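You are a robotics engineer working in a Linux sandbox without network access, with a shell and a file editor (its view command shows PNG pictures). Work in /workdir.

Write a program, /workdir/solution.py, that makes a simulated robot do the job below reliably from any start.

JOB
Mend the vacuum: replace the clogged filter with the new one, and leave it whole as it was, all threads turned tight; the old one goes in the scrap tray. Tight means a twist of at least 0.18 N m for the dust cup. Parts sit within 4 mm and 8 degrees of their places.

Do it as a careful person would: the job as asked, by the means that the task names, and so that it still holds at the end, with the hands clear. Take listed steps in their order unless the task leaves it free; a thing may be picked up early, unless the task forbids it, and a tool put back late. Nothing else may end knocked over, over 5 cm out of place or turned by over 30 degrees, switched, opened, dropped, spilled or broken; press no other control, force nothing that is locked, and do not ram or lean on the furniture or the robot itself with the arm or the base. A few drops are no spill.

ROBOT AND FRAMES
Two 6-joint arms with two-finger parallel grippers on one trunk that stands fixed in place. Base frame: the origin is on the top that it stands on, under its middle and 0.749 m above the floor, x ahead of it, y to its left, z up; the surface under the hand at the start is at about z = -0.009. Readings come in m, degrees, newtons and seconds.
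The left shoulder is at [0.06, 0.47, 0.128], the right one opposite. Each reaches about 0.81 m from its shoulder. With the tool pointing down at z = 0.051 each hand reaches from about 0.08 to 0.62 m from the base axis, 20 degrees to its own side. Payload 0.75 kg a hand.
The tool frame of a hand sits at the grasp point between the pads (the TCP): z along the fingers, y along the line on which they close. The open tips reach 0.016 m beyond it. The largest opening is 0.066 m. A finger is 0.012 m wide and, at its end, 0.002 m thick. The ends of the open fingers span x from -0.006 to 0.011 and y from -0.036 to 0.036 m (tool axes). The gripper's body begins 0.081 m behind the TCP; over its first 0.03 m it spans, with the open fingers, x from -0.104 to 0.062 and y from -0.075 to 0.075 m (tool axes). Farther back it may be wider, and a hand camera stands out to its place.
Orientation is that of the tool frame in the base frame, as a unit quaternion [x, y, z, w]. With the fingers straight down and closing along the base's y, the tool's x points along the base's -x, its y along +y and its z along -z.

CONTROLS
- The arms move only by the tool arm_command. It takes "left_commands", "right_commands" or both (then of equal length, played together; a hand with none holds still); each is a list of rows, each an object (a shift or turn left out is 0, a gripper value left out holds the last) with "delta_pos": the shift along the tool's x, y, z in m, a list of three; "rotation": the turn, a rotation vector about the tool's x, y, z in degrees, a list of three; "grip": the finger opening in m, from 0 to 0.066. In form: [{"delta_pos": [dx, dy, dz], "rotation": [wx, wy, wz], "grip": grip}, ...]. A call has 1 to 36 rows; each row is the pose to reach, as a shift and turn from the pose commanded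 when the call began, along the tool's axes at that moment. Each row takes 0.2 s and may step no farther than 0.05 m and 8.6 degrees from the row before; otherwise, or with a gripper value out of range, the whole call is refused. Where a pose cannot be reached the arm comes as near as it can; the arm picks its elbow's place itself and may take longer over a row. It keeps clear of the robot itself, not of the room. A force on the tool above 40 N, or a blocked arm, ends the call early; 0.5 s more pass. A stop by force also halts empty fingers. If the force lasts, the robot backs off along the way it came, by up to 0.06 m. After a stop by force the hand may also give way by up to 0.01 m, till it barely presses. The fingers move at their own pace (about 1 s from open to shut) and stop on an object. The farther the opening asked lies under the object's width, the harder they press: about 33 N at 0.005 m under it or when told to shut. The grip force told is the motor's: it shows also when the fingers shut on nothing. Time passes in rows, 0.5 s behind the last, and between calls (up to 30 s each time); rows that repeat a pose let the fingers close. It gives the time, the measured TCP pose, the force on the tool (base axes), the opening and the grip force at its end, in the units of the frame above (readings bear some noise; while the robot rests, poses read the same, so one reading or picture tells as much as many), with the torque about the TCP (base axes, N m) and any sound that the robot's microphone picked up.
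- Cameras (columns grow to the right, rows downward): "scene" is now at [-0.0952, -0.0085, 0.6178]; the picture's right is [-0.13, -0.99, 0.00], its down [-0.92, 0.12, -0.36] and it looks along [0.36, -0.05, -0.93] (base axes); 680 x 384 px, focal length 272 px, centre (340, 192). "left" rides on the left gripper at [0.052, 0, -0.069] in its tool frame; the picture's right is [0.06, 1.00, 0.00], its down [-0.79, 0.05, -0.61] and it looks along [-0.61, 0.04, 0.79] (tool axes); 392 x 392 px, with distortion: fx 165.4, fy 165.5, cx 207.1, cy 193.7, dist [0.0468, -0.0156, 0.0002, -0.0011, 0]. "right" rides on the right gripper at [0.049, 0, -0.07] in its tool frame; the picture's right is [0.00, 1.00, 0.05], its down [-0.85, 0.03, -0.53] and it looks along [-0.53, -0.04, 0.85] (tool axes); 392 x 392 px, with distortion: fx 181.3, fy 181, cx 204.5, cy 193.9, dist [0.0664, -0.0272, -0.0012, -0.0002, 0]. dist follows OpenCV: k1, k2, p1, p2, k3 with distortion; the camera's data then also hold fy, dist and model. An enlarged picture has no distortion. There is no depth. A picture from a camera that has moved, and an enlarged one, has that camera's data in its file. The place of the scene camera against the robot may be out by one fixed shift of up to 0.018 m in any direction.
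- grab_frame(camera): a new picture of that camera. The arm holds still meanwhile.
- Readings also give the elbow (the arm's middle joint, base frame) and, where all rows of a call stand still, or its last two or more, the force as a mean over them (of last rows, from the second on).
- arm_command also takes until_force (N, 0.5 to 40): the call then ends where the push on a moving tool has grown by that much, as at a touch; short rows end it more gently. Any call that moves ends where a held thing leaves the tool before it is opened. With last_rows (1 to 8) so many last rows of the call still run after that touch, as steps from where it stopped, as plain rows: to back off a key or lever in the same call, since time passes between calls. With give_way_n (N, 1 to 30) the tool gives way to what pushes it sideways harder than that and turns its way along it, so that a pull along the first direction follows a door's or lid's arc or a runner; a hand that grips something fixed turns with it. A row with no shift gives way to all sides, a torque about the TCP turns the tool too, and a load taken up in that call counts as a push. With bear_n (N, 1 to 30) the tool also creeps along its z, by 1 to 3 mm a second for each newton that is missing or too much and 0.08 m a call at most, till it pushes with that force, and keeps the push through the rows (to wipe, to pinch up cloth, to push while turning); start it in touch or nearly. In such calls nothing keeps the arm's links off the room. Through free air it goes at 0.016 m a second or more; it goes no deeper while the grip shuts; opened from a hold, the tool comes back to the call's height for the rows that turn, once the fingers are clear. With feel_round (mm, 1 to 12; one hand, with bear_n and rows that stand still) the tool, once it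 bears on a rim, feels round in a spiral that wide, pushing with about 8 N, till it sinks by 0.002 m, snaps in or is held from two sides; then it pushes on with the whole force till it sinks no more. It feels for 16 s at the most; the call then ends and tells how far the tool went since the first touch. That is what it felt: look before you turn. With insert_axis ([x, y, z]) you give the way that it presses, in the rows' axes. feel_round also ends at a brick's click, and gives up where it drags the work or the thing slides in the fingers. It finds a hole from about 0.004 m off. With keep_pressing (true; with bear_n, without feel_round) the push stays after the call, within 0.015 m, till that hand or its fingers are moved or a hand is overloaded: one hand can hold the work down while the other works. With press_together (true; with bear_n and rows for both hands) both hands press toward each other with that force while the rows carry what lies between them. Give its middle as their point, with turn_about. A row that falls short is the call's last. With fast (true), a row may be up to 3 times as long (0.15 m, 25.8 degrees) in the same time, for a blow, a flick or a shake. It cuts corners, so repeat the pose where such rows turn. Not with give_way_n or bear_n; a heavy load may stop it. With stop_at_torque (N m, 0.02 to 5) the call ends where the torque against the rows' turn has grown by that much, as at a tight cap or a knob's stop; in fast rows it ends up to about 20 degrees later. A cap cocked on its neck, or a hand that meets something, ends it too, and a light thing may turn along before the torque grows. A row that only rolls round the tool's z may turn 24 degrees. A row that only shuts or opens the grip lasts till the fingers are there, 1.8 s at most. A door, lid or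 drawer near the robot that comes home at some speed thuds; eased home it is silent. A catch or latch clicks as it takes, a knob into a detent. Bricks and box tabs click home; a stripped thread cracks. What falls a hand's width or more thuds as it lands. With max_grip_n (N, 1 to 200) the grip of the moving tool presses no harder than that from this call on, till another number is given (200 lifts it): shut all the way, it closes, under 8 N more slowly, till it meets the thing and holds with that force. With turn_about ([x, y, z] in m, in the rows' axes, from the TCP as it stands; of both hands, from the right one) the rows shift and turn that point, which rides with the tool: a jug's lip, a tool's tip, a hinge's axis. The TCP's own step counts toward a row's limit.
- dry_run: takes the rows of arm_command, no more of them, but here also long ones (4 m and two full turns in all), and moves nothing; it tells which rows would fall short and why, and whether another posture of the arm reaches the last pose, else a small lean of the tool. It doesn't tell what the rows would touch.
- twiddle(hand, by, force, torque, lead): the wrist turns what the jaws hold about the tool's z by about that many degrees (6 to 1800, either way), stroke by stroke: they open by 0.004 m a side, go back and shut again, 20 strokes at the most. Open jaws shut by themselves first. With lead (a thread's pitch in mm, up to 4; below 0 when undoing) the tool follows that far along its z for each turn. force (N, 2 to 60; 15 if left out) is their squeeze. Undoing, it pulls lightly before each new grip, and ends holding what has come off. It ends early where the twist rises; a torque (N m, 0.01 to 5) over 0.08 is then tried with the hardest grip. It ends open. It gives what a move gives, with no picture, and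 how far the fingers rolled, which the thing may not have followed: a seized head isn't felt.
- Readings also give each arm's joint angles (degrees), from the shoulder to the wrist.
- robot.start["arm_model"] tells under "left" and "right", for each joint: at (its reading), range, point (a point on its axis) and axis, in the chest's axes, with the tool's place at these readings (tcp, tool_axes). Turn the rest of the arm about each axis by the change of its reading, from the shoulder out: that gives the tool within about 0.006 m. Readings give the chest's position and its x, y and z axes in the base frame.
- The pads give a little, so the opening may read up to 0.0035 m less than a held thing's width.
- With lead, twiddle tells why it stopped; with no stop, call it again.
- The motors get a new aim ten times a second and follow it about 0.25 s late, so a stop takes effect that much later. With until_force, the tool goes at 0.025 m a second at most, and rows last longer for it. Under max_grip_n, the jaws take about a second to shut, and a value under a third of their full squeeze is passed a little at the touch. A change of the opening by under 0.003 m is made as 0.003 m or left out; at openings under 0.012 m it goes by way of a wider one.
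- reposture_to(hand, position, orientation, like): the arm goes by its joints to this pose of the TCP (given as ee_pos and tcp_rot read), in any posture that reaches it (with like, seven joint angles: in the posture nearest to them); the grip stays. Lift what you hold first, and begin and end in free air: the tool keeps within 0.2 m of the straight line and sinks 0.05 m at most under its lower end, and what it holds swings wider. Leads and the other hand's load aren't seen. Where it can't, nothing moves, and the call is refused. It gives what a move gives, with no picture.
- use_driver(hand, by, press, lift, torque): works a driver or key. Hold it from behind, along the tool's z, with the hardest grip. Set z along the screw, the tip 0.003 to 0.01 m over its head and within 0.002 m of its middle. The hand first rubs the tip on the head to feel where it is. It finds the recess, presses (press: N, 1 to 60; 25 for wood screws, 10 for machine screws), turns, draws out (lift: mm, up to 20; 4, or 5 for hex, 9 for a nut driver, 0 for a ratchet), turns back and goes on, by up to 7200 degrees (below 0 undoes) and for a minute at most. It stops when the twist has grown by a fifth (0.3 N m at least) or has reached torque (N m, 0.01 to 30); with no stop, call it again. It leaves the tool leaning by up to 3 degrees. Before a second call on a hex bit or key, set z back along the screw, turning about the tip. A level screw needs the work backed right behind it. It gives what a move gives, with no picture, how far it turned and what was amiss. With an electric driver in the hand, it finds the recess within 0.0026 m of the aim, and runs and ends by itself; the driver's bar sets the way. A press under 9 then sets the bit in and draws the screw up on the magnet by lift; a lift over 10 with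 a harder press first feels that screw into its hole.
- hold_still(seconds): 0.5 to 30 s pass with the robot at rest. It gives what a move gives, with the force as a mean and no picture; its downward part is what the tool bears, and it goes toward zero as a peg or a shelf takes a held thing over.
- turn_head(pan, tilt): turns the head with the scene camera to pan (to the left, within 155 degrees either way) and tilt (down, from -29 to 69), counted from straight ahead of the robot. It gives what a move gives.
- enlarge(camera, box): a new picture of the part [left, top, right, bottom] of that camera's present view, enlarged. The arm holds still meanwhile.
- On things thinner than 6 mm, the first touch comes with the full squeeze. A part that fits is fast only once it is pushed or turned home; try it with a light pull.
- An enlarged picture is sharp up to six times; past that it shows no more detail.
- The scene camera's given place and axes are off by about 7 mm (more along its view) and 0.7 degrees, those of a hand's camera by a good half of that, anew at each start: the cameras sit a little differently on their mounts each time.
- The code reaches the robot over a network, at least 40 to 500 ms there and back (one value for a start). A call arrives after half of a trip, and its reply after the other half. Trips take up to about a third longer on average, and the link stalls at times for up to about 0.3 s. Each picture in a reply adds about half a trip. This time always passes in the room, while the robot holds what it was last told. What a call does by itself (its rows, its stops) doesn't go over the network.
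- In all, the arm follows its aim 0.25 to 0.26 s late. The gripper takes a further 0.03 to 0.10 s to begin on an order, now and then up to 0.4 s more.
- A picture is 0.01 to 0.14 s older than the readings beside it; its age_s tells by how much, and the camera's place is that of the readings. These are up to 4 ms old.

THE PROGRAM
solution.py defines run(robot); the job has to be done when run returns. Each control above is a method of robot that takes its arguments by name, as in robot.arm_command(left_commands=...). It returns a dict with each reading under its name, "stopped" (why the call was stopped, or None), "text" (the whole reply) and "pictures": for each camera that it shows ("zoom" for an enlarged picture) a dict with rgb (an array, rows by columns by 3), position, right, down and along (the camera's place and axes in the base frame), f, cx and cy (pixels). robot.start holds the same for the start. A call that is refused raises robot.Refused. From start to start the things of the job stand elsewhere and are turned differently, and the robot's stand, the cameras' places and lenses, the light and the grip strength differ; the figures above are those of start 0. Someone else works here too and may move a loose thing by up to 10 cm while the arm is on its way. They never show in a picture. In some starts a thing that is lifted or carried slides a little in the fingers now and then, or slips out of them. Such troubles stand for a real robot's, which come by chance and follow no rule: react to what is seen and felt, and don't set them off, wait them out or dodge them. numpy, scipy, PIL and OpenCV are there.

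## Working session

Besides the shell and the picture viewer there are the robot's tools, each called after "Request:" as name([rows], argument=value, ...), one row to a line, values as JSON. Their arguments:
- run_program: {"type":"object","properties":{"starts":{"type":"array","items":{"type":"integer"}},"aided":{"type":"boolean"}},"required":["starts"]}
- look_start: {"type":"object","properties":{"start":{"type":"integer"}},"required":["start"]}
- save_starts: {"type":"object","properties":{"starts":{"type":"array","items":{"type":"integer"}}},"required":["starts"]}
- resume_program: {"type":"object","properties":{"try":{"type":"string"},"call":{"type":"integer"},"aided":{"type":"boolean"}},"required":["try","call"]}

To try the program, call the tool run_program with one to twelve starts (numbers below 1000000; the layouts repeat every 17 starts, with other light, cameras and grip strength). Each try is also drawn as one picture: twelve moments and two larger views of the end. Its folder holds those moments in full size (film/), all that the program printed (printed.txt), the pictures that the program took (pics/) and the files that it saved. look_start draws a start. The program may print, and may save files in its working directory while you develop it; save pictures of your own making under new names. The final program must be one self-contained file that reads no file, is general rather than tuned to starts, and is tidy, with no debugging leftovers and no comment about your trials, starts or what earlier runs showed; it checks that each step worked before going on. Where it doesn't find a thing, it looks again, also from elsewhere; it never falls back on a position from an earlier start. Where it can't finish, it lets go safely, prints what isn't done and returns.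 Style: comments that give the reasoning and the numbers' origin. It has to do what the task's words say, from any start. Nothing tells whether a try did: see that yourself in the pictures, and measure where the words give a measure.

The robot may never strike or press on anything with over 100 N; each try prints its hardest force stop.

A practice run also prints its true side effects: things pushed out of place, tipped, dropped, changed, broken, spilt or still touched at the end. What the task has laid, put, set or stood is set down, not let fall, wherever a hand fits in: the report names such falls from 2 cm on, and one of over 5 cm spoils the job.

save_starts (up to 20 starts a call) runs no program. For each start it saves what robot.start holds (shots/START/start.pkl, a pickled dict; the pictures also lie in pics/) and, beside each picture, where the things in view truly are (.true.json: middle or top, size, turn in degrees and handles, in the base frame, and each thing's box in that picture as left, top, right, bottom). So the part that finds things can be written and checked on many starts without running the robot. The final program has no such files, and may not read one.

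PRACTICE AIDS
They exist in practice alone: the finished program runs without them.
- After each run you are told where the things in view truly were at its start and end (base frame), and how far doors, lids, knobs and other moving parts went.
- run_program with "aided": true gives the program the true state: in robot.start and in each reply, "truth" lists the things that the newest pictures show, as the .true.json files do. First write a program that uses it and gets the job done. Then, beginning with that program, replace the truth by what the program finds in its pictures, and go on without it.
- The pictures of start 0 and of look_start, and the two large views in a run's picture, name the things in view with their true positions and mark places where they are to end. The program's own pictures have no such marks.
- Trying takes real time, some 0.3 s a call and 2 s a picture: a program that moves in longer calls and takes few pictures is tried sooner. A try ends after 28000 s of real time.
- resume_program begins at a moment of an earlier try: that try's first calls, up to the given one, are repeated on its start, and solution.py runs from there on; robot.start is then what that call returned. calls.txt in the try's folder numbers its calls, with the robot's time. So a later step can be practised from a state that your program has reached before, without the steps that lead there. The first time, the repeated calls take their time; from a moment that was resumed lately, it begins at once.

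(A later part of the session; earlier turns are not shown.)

```bash
cd /workdir && cat src/c_arm.py
```

```text
# ---------------------------------------------------------------- the arms

WIDE_OPEN = 0.066
FINGERTIP = 0.016  # beyond the TCP
HEADROOM = FINGERTIP + 0.018  # from the top of a part to the TCP that hovers over it
TABLE = -0.006  # first guess at the table's level; the hands measure it

# Friction makes each joint stand still until its command leads it by this much:
# first row when it is to turn down, second row when up. At the shoulder the lead
# grows with the weight's lever. Measured by moving the joints to and fro.
LEAD = np.array([[-0.14, 0, -0.85, -0.2, -0.25, -0.15], [0.14, 0, 0.05, 0.2, 0.2, 0.15]])
LEAD_PER_METRE = np.array([[0, -5.1, 0, 0, 0, 0], [0, -0.3, 0, 0, 0, 0]])

# Three straight edges of a finger, in the tool frame with y counted from the pad:
# its tip, its inner far edge and its outer near edge. Fitted to hand camera pictures.
FINGER_EDGES = 1e-3 * np.array([[(8.5, -0.1, 16.6), (-1.5, -0.1, 16.6)],
                                [(-1.5, -0.1, 16.6), (-14.9, 3.64, -20.4)],
                                [(8.5, 1.69, 16.6), (12.4, 10.69, -3.4)]])

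# Balls (x, y, z, radius) that cover a finger, and the rail, camera, bracket and wrist of a hand.
FINGER_BALLS = np.array([(0.003, 0.002, 0.008, 0.008), (0.001, 0.006, -0.012, 0.014), (-0.002, 0.012, -0.045, 0.023)])
HAND_BALLS = np.array([(0, y, -0.097, 0.028) for y in (-0.055, -0.02, 0.02, 0.055)]
                      + [(0.048, 0, -0.078, 0.025), (-0.083, 0, -0.115, 0.028), (-0.045, 0, -0.13, 0.03),
                         (0, 0, -0.14, 0.04), (0, 0, -0.2, 0.045)])


class Link:
    """The robot's controls, and the latest readings that they gave."""

    def __init__(self, robot):
        self.robot = robot
        self.note(robot.start)

    def note(self, reply):
        self.readings = reply
        self.poses = {side: (np.array(reply[side + "_ee_pos"], float),
                             Rotation.from_quat(reply[side + "_tcp_rot"]).as_matrix()) for side in SHOULDER}

    def call(self, control, **arguments):
        try:
            reply = getattr(self.robot, control)(**arguments)
        except self.robot.Refused as refusal:
            raise Trouble(f"{control} was refused: {refusal}") from refusal
        if "left_ee_pos" in reply:
            self.note(reply)
        return reply


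def eased(rows):
    """Fractions of a move that starts and ends gently and is nowhere faster than 1 / rows."""
    t = np.linspace(0, 1, int(1.5 * rows) + 4)[1:]
    return t * t * (3 - 2 * t)


def over(part, pose):
    """Where the TCP hovers over a part."""
    return np.r_[part.grasp_point(pose)[:2], part.top(pose) + HEADROOM]


class Arm:
    """One arm with its camera. Its poses are corrected for the tilt that its readings miss."""

    def __init__(self, link, side):
        self.link, self.side = link, side
        self.aim = self.joints()  # the joint angles that are commanded now
        self.tilt = np.eye(3)  # from the read tool frame to the true one, in axes that turn with the waist
        self.doubt = 6.0  # degrees by which that tilt may be off
        self.table = TABLE
        self.load = None  # the part in the fingers
        self.hold = None  # its pose in the tool frame
        picture = link.robot.start["pictures"][side]
        (eye, axes), (tcp, frame) = camera_of(picture), link.poses[side]
        self.mount = View(picture, (eye - tcp) @ frame, axes @ frame)  # the camera as given, in the tool frame
        self.eye, self.axes = self.mount.eye, self.mount.axes  # and as calibrated

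    def reading(self, name):
        return self.link.readings[f"{self.side}_{name}"]

    def bearing(self, point):
        return heading(point - SHOULDER[self.side])

    def tilt_at(self, tcp):
        return about(UP, self.bearing(tcp)) @ self.tilt @ about(UP, -self.bearing(tcp))

    def pose(self):
        tcp, frame = self.link.poses[self.side]
        return tcp, self.tilt_at(tcp) @ frame

    def joints(self):
        return joint_angles(self.side, *self.link.poses[self.side])

    def joints_for(self, tcp, frame):
        return joint_angles(self.side, tcp, np.swapaxes(self.tilt_at(tcp), -1, -2) @ frame)

    def balls(self, q, opening):
        """Centres and radii of balls that cover hand and forearm, for each row of joint angles."""
        tcp, frame, wrist, elbow = linkage(self.side, q)
        finger = FINGER_BALLS + [0, opening / 2, 0, 0]
        balls = np.vstack([finger, finger * [1, -1, 1, 1], HAND_BALLS])
        forearm = wrist[:, None] + np.linspace(0.15, 1, 7)[:, None] * (elbow - wrist)[:, None]
        centres = tcp[:, None] + balls[:, :3] @ np.swapaxes(frame, 1, 2)
        return np.concatenate([centres, forearm], 1), np.r_[balls[:, 3], np.full(7, 0.035)]

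    def bulk(self):
        """Balls (x, y, z, radius) that cover the whole arm as it stands."""
        q = self.joints()
        centres, radii = self.balls(q[None], self.reading("width"))
        upper_arm = np.linspace(SHOULDER[self.side], linkage(self.side, q)[3], 8)
        return np.vstack([np.c_[centres[0], radii], np.c_[upper_arm, np.full(8, 0.04)]])

    # Moving

    def line(self, start, end, pace=0.025, turn=7.5):
        """Joint angles along a straight move, by at most pace and turn a row."""
        twist = rotation_vector(start[1].T @ end[1])
        t = eased(max(length(end[0] - start[0]) / pace, length(twist) / turn))
        return self.joints_for(start[0] + t[:, None] * (end[0] - start[0]),
                               start[1] @ about(unit(twist), t * length(twist)))

    def send(self, aims, **options):
        """Command these joint angles one after another. Gives why the arm stopped early, or None."""
        for first in range(0, len(aims), 36):
            tcp, frame = linkage(self.side, self.aim)[:2]
            batch = np.array(aims[first:first + 36])
            rows = [{"delta_pos": ((p - tcp) @ frame).round(7).tolist(),
                     "rotation": rotation_vector(frame.T @ f).round(5).tolist()}
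                    for p, f in zip(*linkage(self.side, batch)[:2])]
            reply = self.link.call("arm_command", **{self.side + "_commands": rows}, **options)
            self.aim = batch[-1]
            stopped = reply["stopped"] or ("out of reach" if "out of reach" in reply["text"] else None)
            if stopped:
                self.relax()
            if self.load and not self.holds(self.load):
                raise Trouble(f"the {self.load.name} slipped out of the fingers")
            if stopped:
                return stopped
        return None

    def leads(self, q):
        tcp, _, wrist, _ = linkage(self.side, q)
        return LEAD + LEAD_PER_METRE * length((0.75 * wrist + 0.25 * tcp - SHOULDER[self.side])[:2])

    def leading(self, path):
        """Commands that lead a path by just what each joint needs to follow it."""
        lead, aims = self.aim - self.joints(), []
        for before, q in zip([self.joints(), *path], path):
            down, up = self.leads(q)
            lead = lead + (np.where(q > before, up, down) - lead) * np.minimum(abs(q - before) / 0.06, 1)
            aims.append(q + lead)
        return aims + aims[-1:]

    def follow(self, path):
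        stopped = self.send(self.leading(path))
        if stopped:
            raise Trouble(f"the {self.side} arm was stopped: {stopped}")

    def go(self, tcp, frame, pace=0.02):
        self.follow(self.line(self.pose(), (tcp, frame), pace))

    def shift(self, way, pace=0.02):
        tcp, frame = self.pose()
        self.go(tcp + way, frame, pace)

    def rise(self, level):
        """Go straight up to a level, or as near to it as the arm reaches."""
        tcp, frame = self.pose()
        tcps = tcp + UP * np.arange(0, level - tcp[2], 0.01)[:, None]
        q = joint_angles(self.side, tcps, frame)
        tcps = tcps[(q[:, 2] > 45) & (q[:, 4] < 122)]
        if len(tcps) > 1:
            self.go(tcps[-1], frame, pace=0.01)

    def settle(self, tcp, frame, within=0.001):
        """Go to a pose in free air, then swing the wrist, which sticks least, to take out the miss."""
        for _ in range(2):
            if length(tcp - self.pose()[0]) > 0.0025 or length(rotation_vector(frame.T @ self.pose()[1])) > 1:
                self.go(tcp, frame, pace=0.012)
        for _ in range(6):
            along = self.pose()[1][:, 2]
            needed = np.degrees(np.cross(along, tcp - self.pose()[0]) / HAND)
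            if length(needed) < np.degrees(within / HAND):
                return
            _, aimed, wrist, _ = linkage(self.side, self.aim)
            aimed = about(unit(needed), min(length(needed) + 0.05, 0.8)) @ aimed
            self.send([joint_angles(self.side, wrist + HAND * aimed[:, 2], aimed)] * 2)

    def reposture(self, tcp, frame):
        """Go by the joints, which can pass the wrist's straight position."""
        aim = self.joints_for(tcp, frame)
        aim += self.leads(aim).mean(0)
        tcp, frame = linkage(self.side, aim)[:2]
        reply = self.link.call("reposture_to", hand=self.side, position=tcp.tolist(),
                               orientation=Rotation.from_matrix(frame).as_quat().tolist(),
                               like=np.insert(aim * JOINT_SIGNS[self.side], 2, 0).tolist())
        self.aim = aim
        if reply["stopped"]:
            self.aim = self.joints()
            raise Trouble(f"the {self.side} arm was stopped: {reply['stopped']}")

    def relax(self):
        """Command the present pose, so that no joint pulls and the command is known exactly."""
        self.reposture(*self.pose())

    def press_down(self, most):
        """Sink in small steps until the arm stays behind its command. False if it met nothing.

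        The arm gives about 1 mm for 3 N, so it ends up pressing with some 5 to 10 N.
        """
        step = 0.0025
        tcp, frame = self.pose()
        self.go(tcp - UP * step, frame)
        lead = self.aim - self.joints_for(tcp - UP * step, frame)
        for depth in np.arange(2 * step, most + 2 * step, step):
            before = self.pose()[0][2]
            if self.send([self.joints_for(tcp - UP * depth, frame) + lead]):
                return True
            now = self.pose()[0][2]
            if before - now < 0.5 * step and now > tcp[2] - depth + 0.0015:
                return True
        return False

    def feel_in(self):
        """Press lightly and spiral outward until the load drops into its seat."""
        self.send([self.aim] * 3, bear_n=8, feel_round=5)
        self.relax()

    def twist(self, degrees, sink=0.0, **options):
        """Roll the wrist clockwise, keeping up any push or pull. True if the turn was cut short."""
        tcp, frame = linkage(self.side, self.aim)[:2]
        t = np.linspace(0, 1, int(abs(degrees) / 7) + 3)[1:]
        return bool(self.send(joint_angles(self.side, tcp - UP * sink * t[:, None], frame @ about(UP, t * degrees)),
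                              **options))

    def grip(self, opening):
        self.link.call("arm_command", **{self.side + "_commands": [{"grip": float(opening)}]})

    # Carrying

    def holds(self, part):
        """Whether the opening fits the part. The pads give, so it may read 3.5 mm less."""
        return 1.6 * part.radius < self.reading("width") < 2 * part.radius + 0.004

    def carry(self, part, pose):
        tcp, frame = self.pose()
        self.load, self.hold = part, Pose((pose.foot - tcp) @ frame, pose.axis @ frame)

    def load_pose(self):
        tcp, frame = self.pose()
        return Pose(tcp + frame @ self.hold.foot, frame @ self.hold.axis)

    def pose_to_put(self, goal, frame):
        """The hand's pose, turned as little as can be from frame, that puts the load at goal."""
        frame = swing(frame @ self.hold.axis, goal.axis) @ frame
        return goal.foot - frame @ self.hold.foot, frame

    def pose_over(self, place, frame, gap):
        """The hand's pose over a place that leaves a gap under the load, which is to stand or to lie."""
        axis = frame @ self.hold.axis
        frame = swing(axis, UP if axis[2] > 0.7 else unit(axis * [1, 1, 0])) @ frame
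        drop = self.load.bottom(Pose(frame @ self.hold.foot, frame @ self.hold.axis))
        return np.r_[place[:2], self.table + gap - drop], frame

    # Looking

    def look(self, points, radius):
        """An enlarged view round some points. A picture lags the readings, so the arm must be at rest."""
        for _ in range(4):
            tcp, frame = self.pose()
            box = self.mount.box((points - tcp) @ frame + self.mount.eye - self.eye, radius)
            picture = self.link.call("enlarge", camera=self.side, box=box)["pictures"]["zoom"]
            eye, axes = camera_of(picture)
            frame = axes.T @ self.mount.axes
            self.link.poses[self.side] = eye - frame @ self.mount.eye, frame
            if length(self.pose()[0] - tcp) < 0.0004:
                break
        tcp, frame = self.pose()
        return View(picture, tcp + frame @ self.eye, self.axes @ frame.T)

    def hides(self, pose, eye, points, swell):
        """Which points lie behind the fingers, taken as pyramids with the slopes of FINGER_EDGES."""
        eye, points = (eye - pose[0]) @ pose[1], (points - pose[0]) @ pose[1]
        back = np.geomspace(0.001, 0.065, 30)
        along = (FINGERTIP + 0.002 - back - eye[2]) / np.maximum(points[:, 2:] - eye[2], 1e-3)
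        x, y, _ = np.moveaxis(eye + along[..., None] * (points - eye)[:, None], 2, 0)
        y, swell = abs(y) - self.reading("width") / 2, swell * 1e-3
        inside = (x > -0.0015 - 0.36 * back - swell) & (x < 0.0085 + 0.2 * back + swell)
        inside &= (y > -swell) & (y < 0.002 + 0.45 * back + swell)
        return (inside & (along < 0.9)).any(1)

    def calibrate(self):
        """Find where the camera truly sits from the fingers, seen at two openings."""
        sights = []
        for opening in (0.03, WIDE_OPEN):
            self.grip(opening)
            view = self.look([self.pose()[0]], 0.055)
            view.eye, view.axes = self.mount.eye, self.mount.axes
            finger = FINGER_EDGES + LEFT * self.reading("width") / 2
            sights.append((view, *straight_edges(np.vstack([finger, finger * [1, -1, 1]]), 0.0015)))
        eye, axes, support = true_camera(sights, reach=0.012, skew=0.3)
        if support > 0.7:
            self.eye, self.axes = eye, axes
        return support > 0.7

    def plumb(self, view, pose):
        """Take a part that stands on the table as a plumb line: right the hand's frame, the view and the pose."""
        tcp, turn = self.pose()[0], swing(pose.axis, UP)
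        self.tilt = about(UP, -self.bearing(tcp)) @ turn @ about(UP, self.bearing(tcp)) @ self.tilt
        self.doubt = 1.0
        view.eye, view.axes = tcp + turn @ (view.eye - tcp), view.axes @ turn.T
        return Pose(tcp + turn @ (pose.foot - tcp), UP)

    def fingers(self):
        """The fingers as a screen that hides things from the hand's camera."""
        return [(self, self.pose())]

    def sight(self, part, reach):
        """Find a part on the table within reach of where it is thought to be. Gives the view of it."""
        pose, best = part.pose, Fit(None, 0.55)
        for margin, tilt in ((reach, self.doubt), (reach + 0.02, 6)):
            view = self.look(part.ends(pose), part.radius + margin + 0.004)
            fit = part.locate(view, pose, margin, tilt if stands(pose) else 15, min(margin, 0.015), self.fingers())
            if fit and fit.support > best.support and abs(part.bottom(fit.pose) - part.bottom(pose)) < 0.022:
                best, best_view = fit, view
            if best.support > 0.65:
                break
        part.pose = best.pose
        if not part.pose:
            raise Trouble(f"the {part.name} is not where it was")
        if stands(pose):
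            part.pose = self.plumb(best_view, part.pose)
        self.table = part.bottom(part.pose)
        return best_view

    def sight_load(self, *also):
        """See how the load sits in the fingers: it may have slid down or swung about the pads."""
        part, pose, (tcp, frame) = self.load, self.load_pose(), self.pose()
        view = self.look([pose.foot - UP * 0.02, tcp, *also], part.radius + 0.012)
        fit = part.refine(view, pose, 0.5, 0.001, self.fingers(), windows=(6, 4, 3, 3, 2))
        for enough, swings in ((0.7, spread(7, 7)), (0.55, spread(70, 7))):
            if fit.support < enough:
                seeds = [Pose(tcp + turn @ (pose.foot - UP * slide - tcp), turn @ pose.axis)
                         for slide in np.arange(0, 0.03, 0.005) for turn in about(frame[:, 1], swings)]
                moved = part.best_fit(view, seeds, reach=0.006, tilt=4, depth=0.003, screens=self.fingers())
                fit = moved if moved and moved.support > fit.support + 0.1 else fit
        if fit.support > 0.45:
            self.carry(part, fit.pose)
        return view
```

```bash
cd /workdir && cat src/f_job.py
```

```text
# ---------------------------------------------------------------- the job

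NECK_MM = 92  # the top of the body
TIGHT_MM, LOOSE_MM = 80, 84  # the cup's foot when screwed home, and when resting on the thread's start
PITCH = 0.003  # from how far the cup rises in a turn
# The job asks for 0.18 N m. The wrist's friction and the noise add up to 0.1 N m to the reading.
TIGHT_READING = 0.33


class Job:
    """The repair. Each step starts from empty hands and the present state of things, so it can be tried again."""

    def __init__(self, robot):
        self.link = Link(robot)
        self.arms = [Arm(self.link, side) for side in SHOULDER]
        self.bench = Bench(self.link)
        self.plan = Planner(self.bench, self.arms)
        self.vacuum = Part("vacuum", VACUUM, grasp_mm=128)
        self.body = Part("body", BODY, grasp_mm=66)
        self.cup = Part("dust cup", CUP, grasp_mm=48, seat_mm=TIGHT_MM)
        self.cage = Part("cage", CAGE, grasp_mm=28, seat_mm=NECK_MM)
        self.old = Part("clogged filter", FILTER, grasp_mm=31, seat_mm=83)
        self.new = Part("new filter", FILTER, grasp_mm=31, seat_mm=83)
        self.bench.parts = [self.vacuum, self.cup, self.cage, self.old, self.new]
        self.stack = [self.old, self.cage, self.cup]  # what sits on the body, the innermost first
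        self.worker, self.holder = self.arms
        self.holding = False  # whether the holder is down at the body
        self.place = None  # where the vacuum is worked on
        self.home = None  # where it stood before it was carried there
        self.work_tilt = None  # the worker's tilt over that place
        self.last_seen = np.array([0.2, 0, TABLE])  # round where a lost part is looked for first

    def restack(self, stack):
        self.stack = stack
        self.vacuum.shape = BODY
        for part in stack[-1:]:
            self.vacuum.shape = BODY.under(part.shape, part.seat_mm, loose=part is not self.cup)

    # Finding things

    def look_round(self):
        self.link.call("turn_head", pan=0, tilt=69)
        self.bench.survey()
        for arm in self.arms:
            arm.relax()
            self.rest(arm)
            if not arm.calibrate():
                raise Trouble(f"the {arm.side} camera does not show the fingers")
        self.bench.survey()
        self.find_tray()
        view, pose = self.search(self.vacuum)[1:]
        scale = (TABLE - view.eye[2]) / (pose.foot[2] - view.eye[2])
        for part in (self.body, *self.bench.parts):
            part.scale *= scale
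        self.find(self.vacuum)
        self.find(self.new)

    def find_tray(self):
        self.bench.tray = tray_in(self.bench.overview(), lambda middle: self.bench.inside(middle) > 0)
        if not self.bench.tray:
            raise Trouble("the scrap tray is not to be seen")

    def clear_view(self):
        self.let_go()
        for arm in self.arms:
            self.rest(arm)

    def search(self, part):
        """Look for a part with the head, then with each hand. Gives the hand that saw it, if any, the view and the pose."""
        self.clear_view()
        arms = [arm.bulk() for arm in self.arms]
        found = self.bench.find(part, self.bench.overview(), self.bench.look, 1, self.last_seen, arms)
        if found:
            return None, *found
        for turn in (0, -50, 50):
            for arm in sorted(self.arms, key=lambda arm: length(self.last_seen - SHOULDER[arm.side])):
                tcp, frame = self.plan.rest(arm, arm.bearing(self.last_seen) + turn)
                if self.plan.merit(arm, tcp[None], frame, (), ())[0] > 0.01:
                    self.travel(arm, tcp, frame)
                    found = self.bench.find(part, arm.look([tcp], 1), arm.look, 6, self.last_seen, ())
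                    if found:
                        return arm, *found
                    self.rest(arm)
        raise Trouble(f"the {part.name} is not to be seen")

    def find(self, part):
        if not part.pose:
            arm, view, pose = self.search(part)
            part.pose = arm.plumb(view, pose) if arm else Pose(view.on_level(view.pixel(pose.foot), TABLE), UP)
        self.last_seen = part.pose.foot

    # Taking and putting down

    def travel(self, arm, tcp, frame):
        path = self.plan.way(arm, (tcp, frame))
        if path is None:
            raise Trouble(f"the {arm.side} arm has no clear way")
        arm.follow(path)

    def rest(self, arm):
        tcp, frame = self.plan.resting_pose(arm)
        if length(tcp - arm.pose()[0]) > 0.02:
            self.travel(arm, tcp, frame)

    def hover(self, arm, part, frame):
        """Bring the open hand right over a part on the table, by its own camera."""
        self.last_seen = part.pose.foot
        self.travel(arm, over(part, part.pose) + UP * 0.01, frame)
        for reach in (0.03, 0.006, 0.006):
            view = arm.sight(part, reach)
            tcp = over(part, part.pose)
            if length((tcp - arm.pose()[0])[:2]) < 0.003 and length(rotation_vector(frame.T @ arm.pose()[1])) < 1.5:
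                break
            arm.go(tcp, frame)
        return view

    def clasp(self, arm, part, pose, frame, screens=()):
        """Sink from above a part, centre the fingers on it and shut them."""
        # A long way down may drift sideways, so there is a look on the way, before the tips reach the wall.
        for gap in (0.042, 0) if arm.pose()[0][2] > part.grasp_point(pose)[2] + 0.07 else (0,):
            arm.settle(np.r_[part.grasp_point(pose)[:2], arm.pose()[0][2]], frame, within=0.0015)
            arm.go(part.grasp_point(pose) + UP * gap, frame, pace=0.012)
            view = arm.look([pose.foot, arm.pose()[0]], part.radius + 0.012)
            fit = part.locate(view, pose, 0.007, 0.5, depth=0.003, screens=[*arm.fingers(), *screens])
            if not fit:
                raise Trouble(f"the {part.name} is not between the fingers")
            pose = fit.pose
        arm.settle(part.grasp_point(pose), frame)
        arm.grip(0)
        if not arm.holds(part):
            raise Trouble(f"the fingers did not shut on the {part.name}")
        arm.carry(part, pose)
        # The pads have centred the part between them and squared it.
        arm.hold = Pose(arm.hold.foot * [1, 0, 1], unit(arm.hold.axis * [1, 0, 1]))
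        part.pose = None

    def lift(self, arm, level):
        """Raise the load straight up until it is seen to hang clear over a level."""
        for _ in range(3):
            lack = level + CARRY_GAP - arm.load.bottom(arm.load_pose())
            if lack > 0.005:
                arm.shift(UP * lack, pace=0.009)
                arm.sight_load()

    def take(self, arm, part, frame):
        self.hover(arm, part, frame)
        self.clasp(arm, part, part.pose, frame)
        grasped = arm.hold
        self.lift(arm, arm.table)
        if length(arm.hold.foot - grasped.foot) > 0.012:
            raise Trouble(f"the {part.name} has slid in the fingers")

    def release(self, arm):
        """Open the fingers and draw them up clear of what they held. Gives where that was left."""
        part, pose = arm.load, arm.load_pose()
        arm.load = None
        arm.grip(min(2 * part.radius + 0.016, WIDE_OPEN))
        arm.go(np.r_[arm.pose()[0][:2], part.top(pose) + HEADROOM], arm.pose()[1], pace=0.012)
        if arm.reading("width") < WIDE_OPEN - 0.003:
            arm.grip(WIDE_OPEN)
        return pose

    def bring(self, arm, tcp, frame, *also):
        """Carry the load to a pose and see that it still hangs as it did. Gives the view of it."""
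        before = arm.hold
        self.travel(arm, tcp, frame)
        view = arm.sight_load(*also)
        if angle_between(before.axis, arm.hold.axis) > 12:
            raise Trouble(f"the {arm.load.name} has swung in the fingers")
        return view

    def set_down(self, arm, place, frame, floor=0.0):
        """Lower the load until it is borne, let it go and see that it stays."""
        part = arm.load
        arm.go(*arm.pose_over(place, frame, floor + 0.008), pace=0.008)
        if not arm.press_down(0.03):
            raise Trouble(f"the {part.name} did not meet the table")
        pose = self.release(arm)
        part.pose = Pose(pose.foot, UP) if stands(pose) else pose
        self.last_seen = pose.foot
        arm.sight(part, 0.008)
        arm.table -= floor

    def put(self, arm, place, frame):
        self.bring(arm, *arm.pose_over(place, frame, CARRY_GAP))
        self.set_down(arm, place, frame)

    def stage(self, part, taker, grasps, balls=()):
        """Have a part standing where a hand can take it with one of these grasps, clear of these balls."""
        for _ in range(3):
            self.find(part)
            foot = part.pose.foot
            if self.plan.grasp(taker, part, foot, grasps, balls)[0] > FAIR:
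                return
            self.let_go()
            merit, frame, arm = max(((*self.plan.grasp(arm, part, foot, balls=()), arm) for arm in self.arms),
                                    key=lambda choice: choice[0] + 0.01 * (choice[2] is taker))
            if merit < CRAMPED:
                break
            self.rest(self.plan.other(arm))
            self.take(arm, part, frame)
            self.put(arm, *self.plan.spot(arm, foot, taker, grasps, balls))
            self.rest(self.plan.other(taker))
        raise Trouble(f"the {part.name} is out of reach")

    # The holder

    def holder_height(self):
        return max(0.056, TIGHT_MM * self.vacuum.mm - 0.018)

    def holder_poses(self):
        return self.plan.holder_poses(self.holder, self.vacuum.pose.foot, self.holder_height())

    def set_up(self):
        """Share out the hands, and stand the vacuum where both can work on it."""
        vacuum = self.vacuum
        self.find(vacuum)
        if self.place is not None and length((vacuum.pose.foot - self.place)[:2]) < 0.03:
            return
        self.clear_view()
        self.worker, self.holder, foot, frame = self.plan.work_place(vacuum, self.holder_height())
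        if frame is not None:
            self.hover(self.worker, vacuum, frame)
            self.home = vacuum.pose.foot if self.home is None else self.home
            self.take(self.worker, vacuum, frame)
            self.put(self.worker, foot, frame)
        self.place = vacuum.pose.foot
        frame, stations = self.holder_poses()
        centres, radii = self.holder.balls(joint_angles(self.holder.side, np.array(stations), frame), WIDE_OPEN)
        self.plan.reserved = [np.c_[row, radii] for row in centres]

    def get_ready(self):
        self.set_up()
        self.stage(self.new, self.worker, UPRIGHT_GRASPS, self.plan.reserved)

    def hold_body(self):
        if self.holding:
            return
        self.set_up()
        holder, vacuum = self.holder, self.vacuum
        level = vacuum.pose.foot[2]
        self.rest(self.worker)
        self.travel(holder, *self.plan.rest(holder, holder.bearing(vacuum.pose.foot)))
        frame, (hold, off, high) = self.holder_poses()
        holder.reposture(high, frame)
        self.holding = True
        holder.go((high + off) / 2, frame)
        holder.doubt = 6.0
        for share, reach in ((0, 0.03), (0.5, 0.008), (0.93, 0.005)):
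            holder.sight(vacuum, reach)
            frame, (hold, off, high) = self.holder_poses()
            holder.settle(off + share * (hold - off), frame, within=0.002)
        holder.settle(hold, frame)
        holder.grip(0)
        if not holder.holds(vacuum):
            raise Trouble("the fingers did not shut on the vacuum's body")
        holder.shift(-UP * 0.001)
        vacuum.pose = Pose(np.r_[vacuum.pose.foot[:2], level], UP)

    def let_go(self):
        if not self.holding:
            return
        holder = self.holder
        self.rest(self.worker)
        holder.shift(UP * 0.0005)
        tcp, frame = holder.pose()
        holder.grip(WIDE_OPEN)
        _, (_, off, high) = self.plan.holder_poses(holder, tcp, 0)
        holder.go(off, frame, pace=0.012)
        holder.go(high, frame)
        holder.tilt, holder.doubt, holder.table = np.eye(3), 6.0, TABLE
        holder.reposture(*self.plan.rest(holder, holder.bearing(tcp)))
        self.holding = False

    # Work on the body

    def work_frame(self, roll=0):
        return self.plan.worker_frame(self.holder, self.vacuum.pose.foot, roll)

    def on_body(self, mm, gap=0.0):
        return Pose(self.vacuum.pose.foot + UP * (mm * self.vacuum.mm + gap), UP)

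    def inspect(self):
        """Look down on the held body with the empty worker hand."""
        self.hold_body()
        self.hover(self.worker, self.vacuum, self.work_frame())
        self.work_tilt = self.worker.tilt

    def outermost(self):
        """The pose of the outermost part on the body, seen from over it, or None if it is not there."""
        part, worker = self.stack[-1], self.worker
        seeds = [self.on_body(part.seat_mm, gap) for gap in (0, 0.004, 0.008, 0.012)]
        view = worker.look(part.ends(seeds[1]), part.radius + 0.012)
        fit = part.best_fit(view, seeds, 0.003, 2, 0, [*worker.fingers(), (self.body, self.vacuum.pose)])
        return fit.pose if fit and fit.support > 0.55 else None

    def grasp_outermost(self):
        part = self.stack[-1]
        self.inspect()
        pose = self.outermost()
        if not pose:
            raise Trouble(f"the {part.name} is not to be seen on the body")
        self.clasp(self.worker, part, pose, self.work_frame(), [(self.body, self.vacuum.pose)])

    def proud(self, part, pose):
        """How far a part stands above its seat."""
        return pose.foot[2] - self.on_body(part.seat_mm).foot[2]

    def remove(self, part):
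        """Take the outermost part off the body and stand it on the table."""
        worker = self.worker
        if part not in self.stack:
            return self.find(part)
        self.grasp_outermost()
        if part is self.cup:
            self.unscrew()
        worker.shift(UP * 0.012, pace=0.004)
        self.restack(self.stack[:-1])
        self.lift(worker, self.vacuum.top(self.vacuum.pose))
        taker = self.scrapper()[:2] if part is self.old else ()
        self.put(worker, *self.plan.spot(worker, self.vacuum.pose.foot, *taker))

    def regrip(self, tcp, roll):
        worker = self.worker
        worker.load = None
        worker.grip(WIDE_OPEN)
        worker.settle(tcp, self.work_frame(roll))
        worker.grip(0)
        worker.load = self.cup

    def unscrew(self):
        """Turn the cup off stroke by stroke, pulling lightly: pressed on the thread's start, it jams backward."""
        worker, cup = self.worker, self.cup
        tcp, rise = worker.pose()[0], PITCH * 2 * HALF_STROKE / 360
        for _ in range(9):
            # The thread has about 1.2 turns, so the cup should be free after five strokes.
            if cup.seat_mm >= LOOSE_MM:
                before = worker.pose()[0][2] - self.holder.pose()[0][2]
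                worker.shift(UP * 0.008)
                if worker.pose()[0][2] - self.holder.pose()[0][2] > before + 0.004:
                    return
                worker.go(tcp, worker.pose()[1])
            self.regrip(tcp, -HALF_STROKE)
            worker.shift(UP * 0.0005)
            tcp = tcp + UP * rise
            worker.go(np.r_[tcp[:2], worker.pose()[0][2] + rise], self.work_frame(HALF_STROKE))
            cup.seat_mm = min(cup.seat_mm + 1000 * rise, LOOSE_MM)
            self.restack(self.stack)
        raise Trouble("the dust cup does not come off")

    def insert(self, part):
        """Carry the worker's load over the body, aim it there and press it into its seat."""
        worker, vacuum = self.worker, self.vacuum
        worker.tilt = self.work_tilt
        view = self.bring(worker, *worker.pose_to_put(self.on_body(vacuum.shape.height, CARRY_GAP), self.work_frame()),
                          vacuum.pose.foot)
        for mm, gap, tilt, within in ((vacuum.shape.height, 0.008, 1, 0.001), (NECK_MM, 0.006, 0.05, 0.001),
                                      (NECK_MM, 0.003, 0.05, 0.0005)):
            view = view or worker.sight_load(vacuum.pose.foot)
            fit = vacuum.refine(view, vacuum.pose, tilt, 0.002, [*worker.fingers(), (part, worker.load_pose())])
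            if fit.support > 0.6:
                vacuum.pose = worker.plumb(view, fit.pose)
            worker.settle(*worker.pose_to_put(self.on_body(mm, gap), self.work_frame()), within)
            view = None
        worker.press_down(0.02)
        print("proud", part.name, self.proud(part, worker.load_pose()))
        if self.proud(part, worker.load_pose()) > 0.003:
            worker.feel_in()
            print("felt", self.proud(part, worker.load_pose()))
        if self.proud(part, worker.load_pose()) > 0.004:
            raise Trouble(f"the {part.name} does not go home")

    def install(self, part):
        """Take a part from the table, seat it on the body and see that it sits there."""
        worker = self.worker
        if part not in self.stack:
            self.stage(part, worker, UPRIGHT_GRASPS, self.plan.reserved)
            self.inspect()
            self.take(worker, part, self.plan.grasp(worker, part, part.pose.foot, UPRIGHT_GRASPS)[1])
            self.insert(part)
            self.restack(self.stack + [part])
            self.release(worker)
        self.inspect()
        pose = self.outermost()
        print("sits", pose and (pose.foot - self.on_body(part.seat_mm).foot, angle_between(pose.axis, UP)))
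        if not pose or self.proud(part, pose) > 0.004:
            self.remove(part)
            raise Trouble(f"the {part.name} does not sit right")

    def tighten(self):
        worker, cup = self.worker, self.cup
        self.grasp_outermost()
        tcp, turned, stroke = worker.pose()[0], 0, 2 * HALF_STROKE - 15
        for _ in range(10):
            self.regrip(tcp - UP * min(PITCH * turned / 360, 0.004), HALF_STROKE)
            worker.shift(-UP * 0.0015)
            before = worker.joints()[5]
            stopped = worker.twist(stroke, PITCH * stroke / 360, stop_at_torque=0.15)
            turned += worker.joints()[5] - before
            if stopped and self.top_up():
                break
        else:
            raise Trouble("the dust cup does not get tight")
        self.release(worker)
        cup.seat_mm = TIGHT_MM
        self.restack(self.stack)
        self.inspect()
        pose = self.outermost()
        print("turned", turned, pose and self.proud(cup, pose))

    def top_up(self):
        """Turn on in small steps until two readings in a row say tight."""
        worker, torques = self.worker, [0]
        while len(torques) < 9 and min(torques[-2:]) < TIGHT_READING:
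            worker.twist(1.5 if torques[-1] > TIGHT_READING else 3)
            torques.append(worker.reading("torque")[2])
        print("top up", torques)
        worker.relax()
        return min(torques[-2:]) >= TIGHT_READING

    # Clearing up

    def scrapper(self):
        """The arm that best reaches into the scrap tray, the grasps with which it does, and their frames there."""
        foot = self.bench.tray.middle + UP * TRAY_FLOOR
        merits, frames, arm = max(((*self.plan.grasps(arm, self.old, foot[None], ALL_GRASPS, (), ["tray"]), arm)
                                   for arm in self.arms), key=lambda choice: choice[0].max())
        good = merits[0] > max(merits.max() - 0.012, -0.03)
        if not good.any():
            raise Trouble("no hand reaches the scrap tray")
        return arm, ALL_GRASPS[good], frames[0, good]

    def scrap(self):
        part = self.old
        self.clear_view()
        self.find_tray()
        self.find(part)
        if distance_to_block(part.grasp_point(part.pose) * [1, 1, 0], self.bench.tray) <= 0:
            return
        arm, grasps, frames = self.scrapper()
        self.stage(part, arm, grasps)
        merits, takes = self.plan.grasps(arm, part, part.pose.foot[None], grasps)
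        self.take(arm, part, takes[0, merits.argmax()])
        middle, frame = self.bench.tray.middle, frames[merits.argmax()]
        self.bring(arm, *arm.pose_over(middle, frame, TRAY_RIM + CARRY_GAP))
        ring = middle + about(UP, np.arange(0, 360, 5))[..., 0] * 0.025
        view = arm.look(ring, 0.01)
        ring = ring[~part.hides(arm.load_pose(), view.eye, ring, 2) & ~arm.hides(arm.pose(), view.eye, ring, 2)]
        print("red", len(ring), view.pick(view.colours["red"], ring).mean())
        if view.pick(view.colours["red"], ring).sum() < 0.9 * len(ring):
            self.bench.tray = self.bench.tray._replace(margin=0.1)
            raise Trouble("the scrap tray is not where it was")
        self.set_down(arm, middle, frame, TRAY_FLOOR)

    def tidy(self):
        self.clear_view()
        self.find(self.vacuum)
        if self.home is not None and length((self.vacuum.pose.foot - self.home)[:2]) > 0.02:
            frame = self.plan.carrying_frame(self.worker, self.vacuum, self.vacuum.pose.foot, self.home)[1]
            self.take(self.worker, self.vacuum, frame)
            self.put(self.worker, self.home, frame)
            self.clear_view()

    # The whole

    def recover(self):
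        """After a mishap: free the hands, stand down what they carry, and draw them back."""
        for arm in self.arms:
            if self.holding and arm is self.holder:
                continue
            arm.relax()
            if arm.load and not arm.holds(arm.load):
                self.last_seen = arm.pose()[0] * [1, 1, 0]
            if arm.load in self.stack or (arm.load and not arm.holds(arm.load)):
                arm.load = None
            if arm.load:
                arm.sight_load()
                self.put(arm, *self.plan.spot(arm, arm.pose()[0]))
            else:
                arm.grip(WIDE_OPEN)
                arm.rise(0.24)
        self.clear_view()

    def attempt(self, step, *arguments):
        for count in range(6):
            try:
                if count:
                    self.recover()
                step(*arguments)
                return True
            except Trouble as trouble:
                print(f"Trouble: {trouble}.")
        return False

    def run(self):
        steps = [("find the things", self.look_round), ("get the work place ready", self.get_ready)]
        steps += [(f"take the {part.name} off", self.remove, part) for part in (self.cup, self.cage, self.old)]
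        steps += [(f"fit the {part.name}", self.install, part) for part in (self.new, self.cage, self.cup)]
        steps += [("turn the dust cup tight", self.tighten), ("put the clogged filter in the scrap tray", self.scrap),
                  ("leave the vacuum in its place", self.tidy)]
        while steps and self.attempt(*steps[0][1:]):
            steps.pop(0)
        if steps:
            self.attempt(self.recover)
            print("Not done: " + "; ".join(step[0] for step in steps) + ".")


def run(robot):
    Job(robot).run()
```

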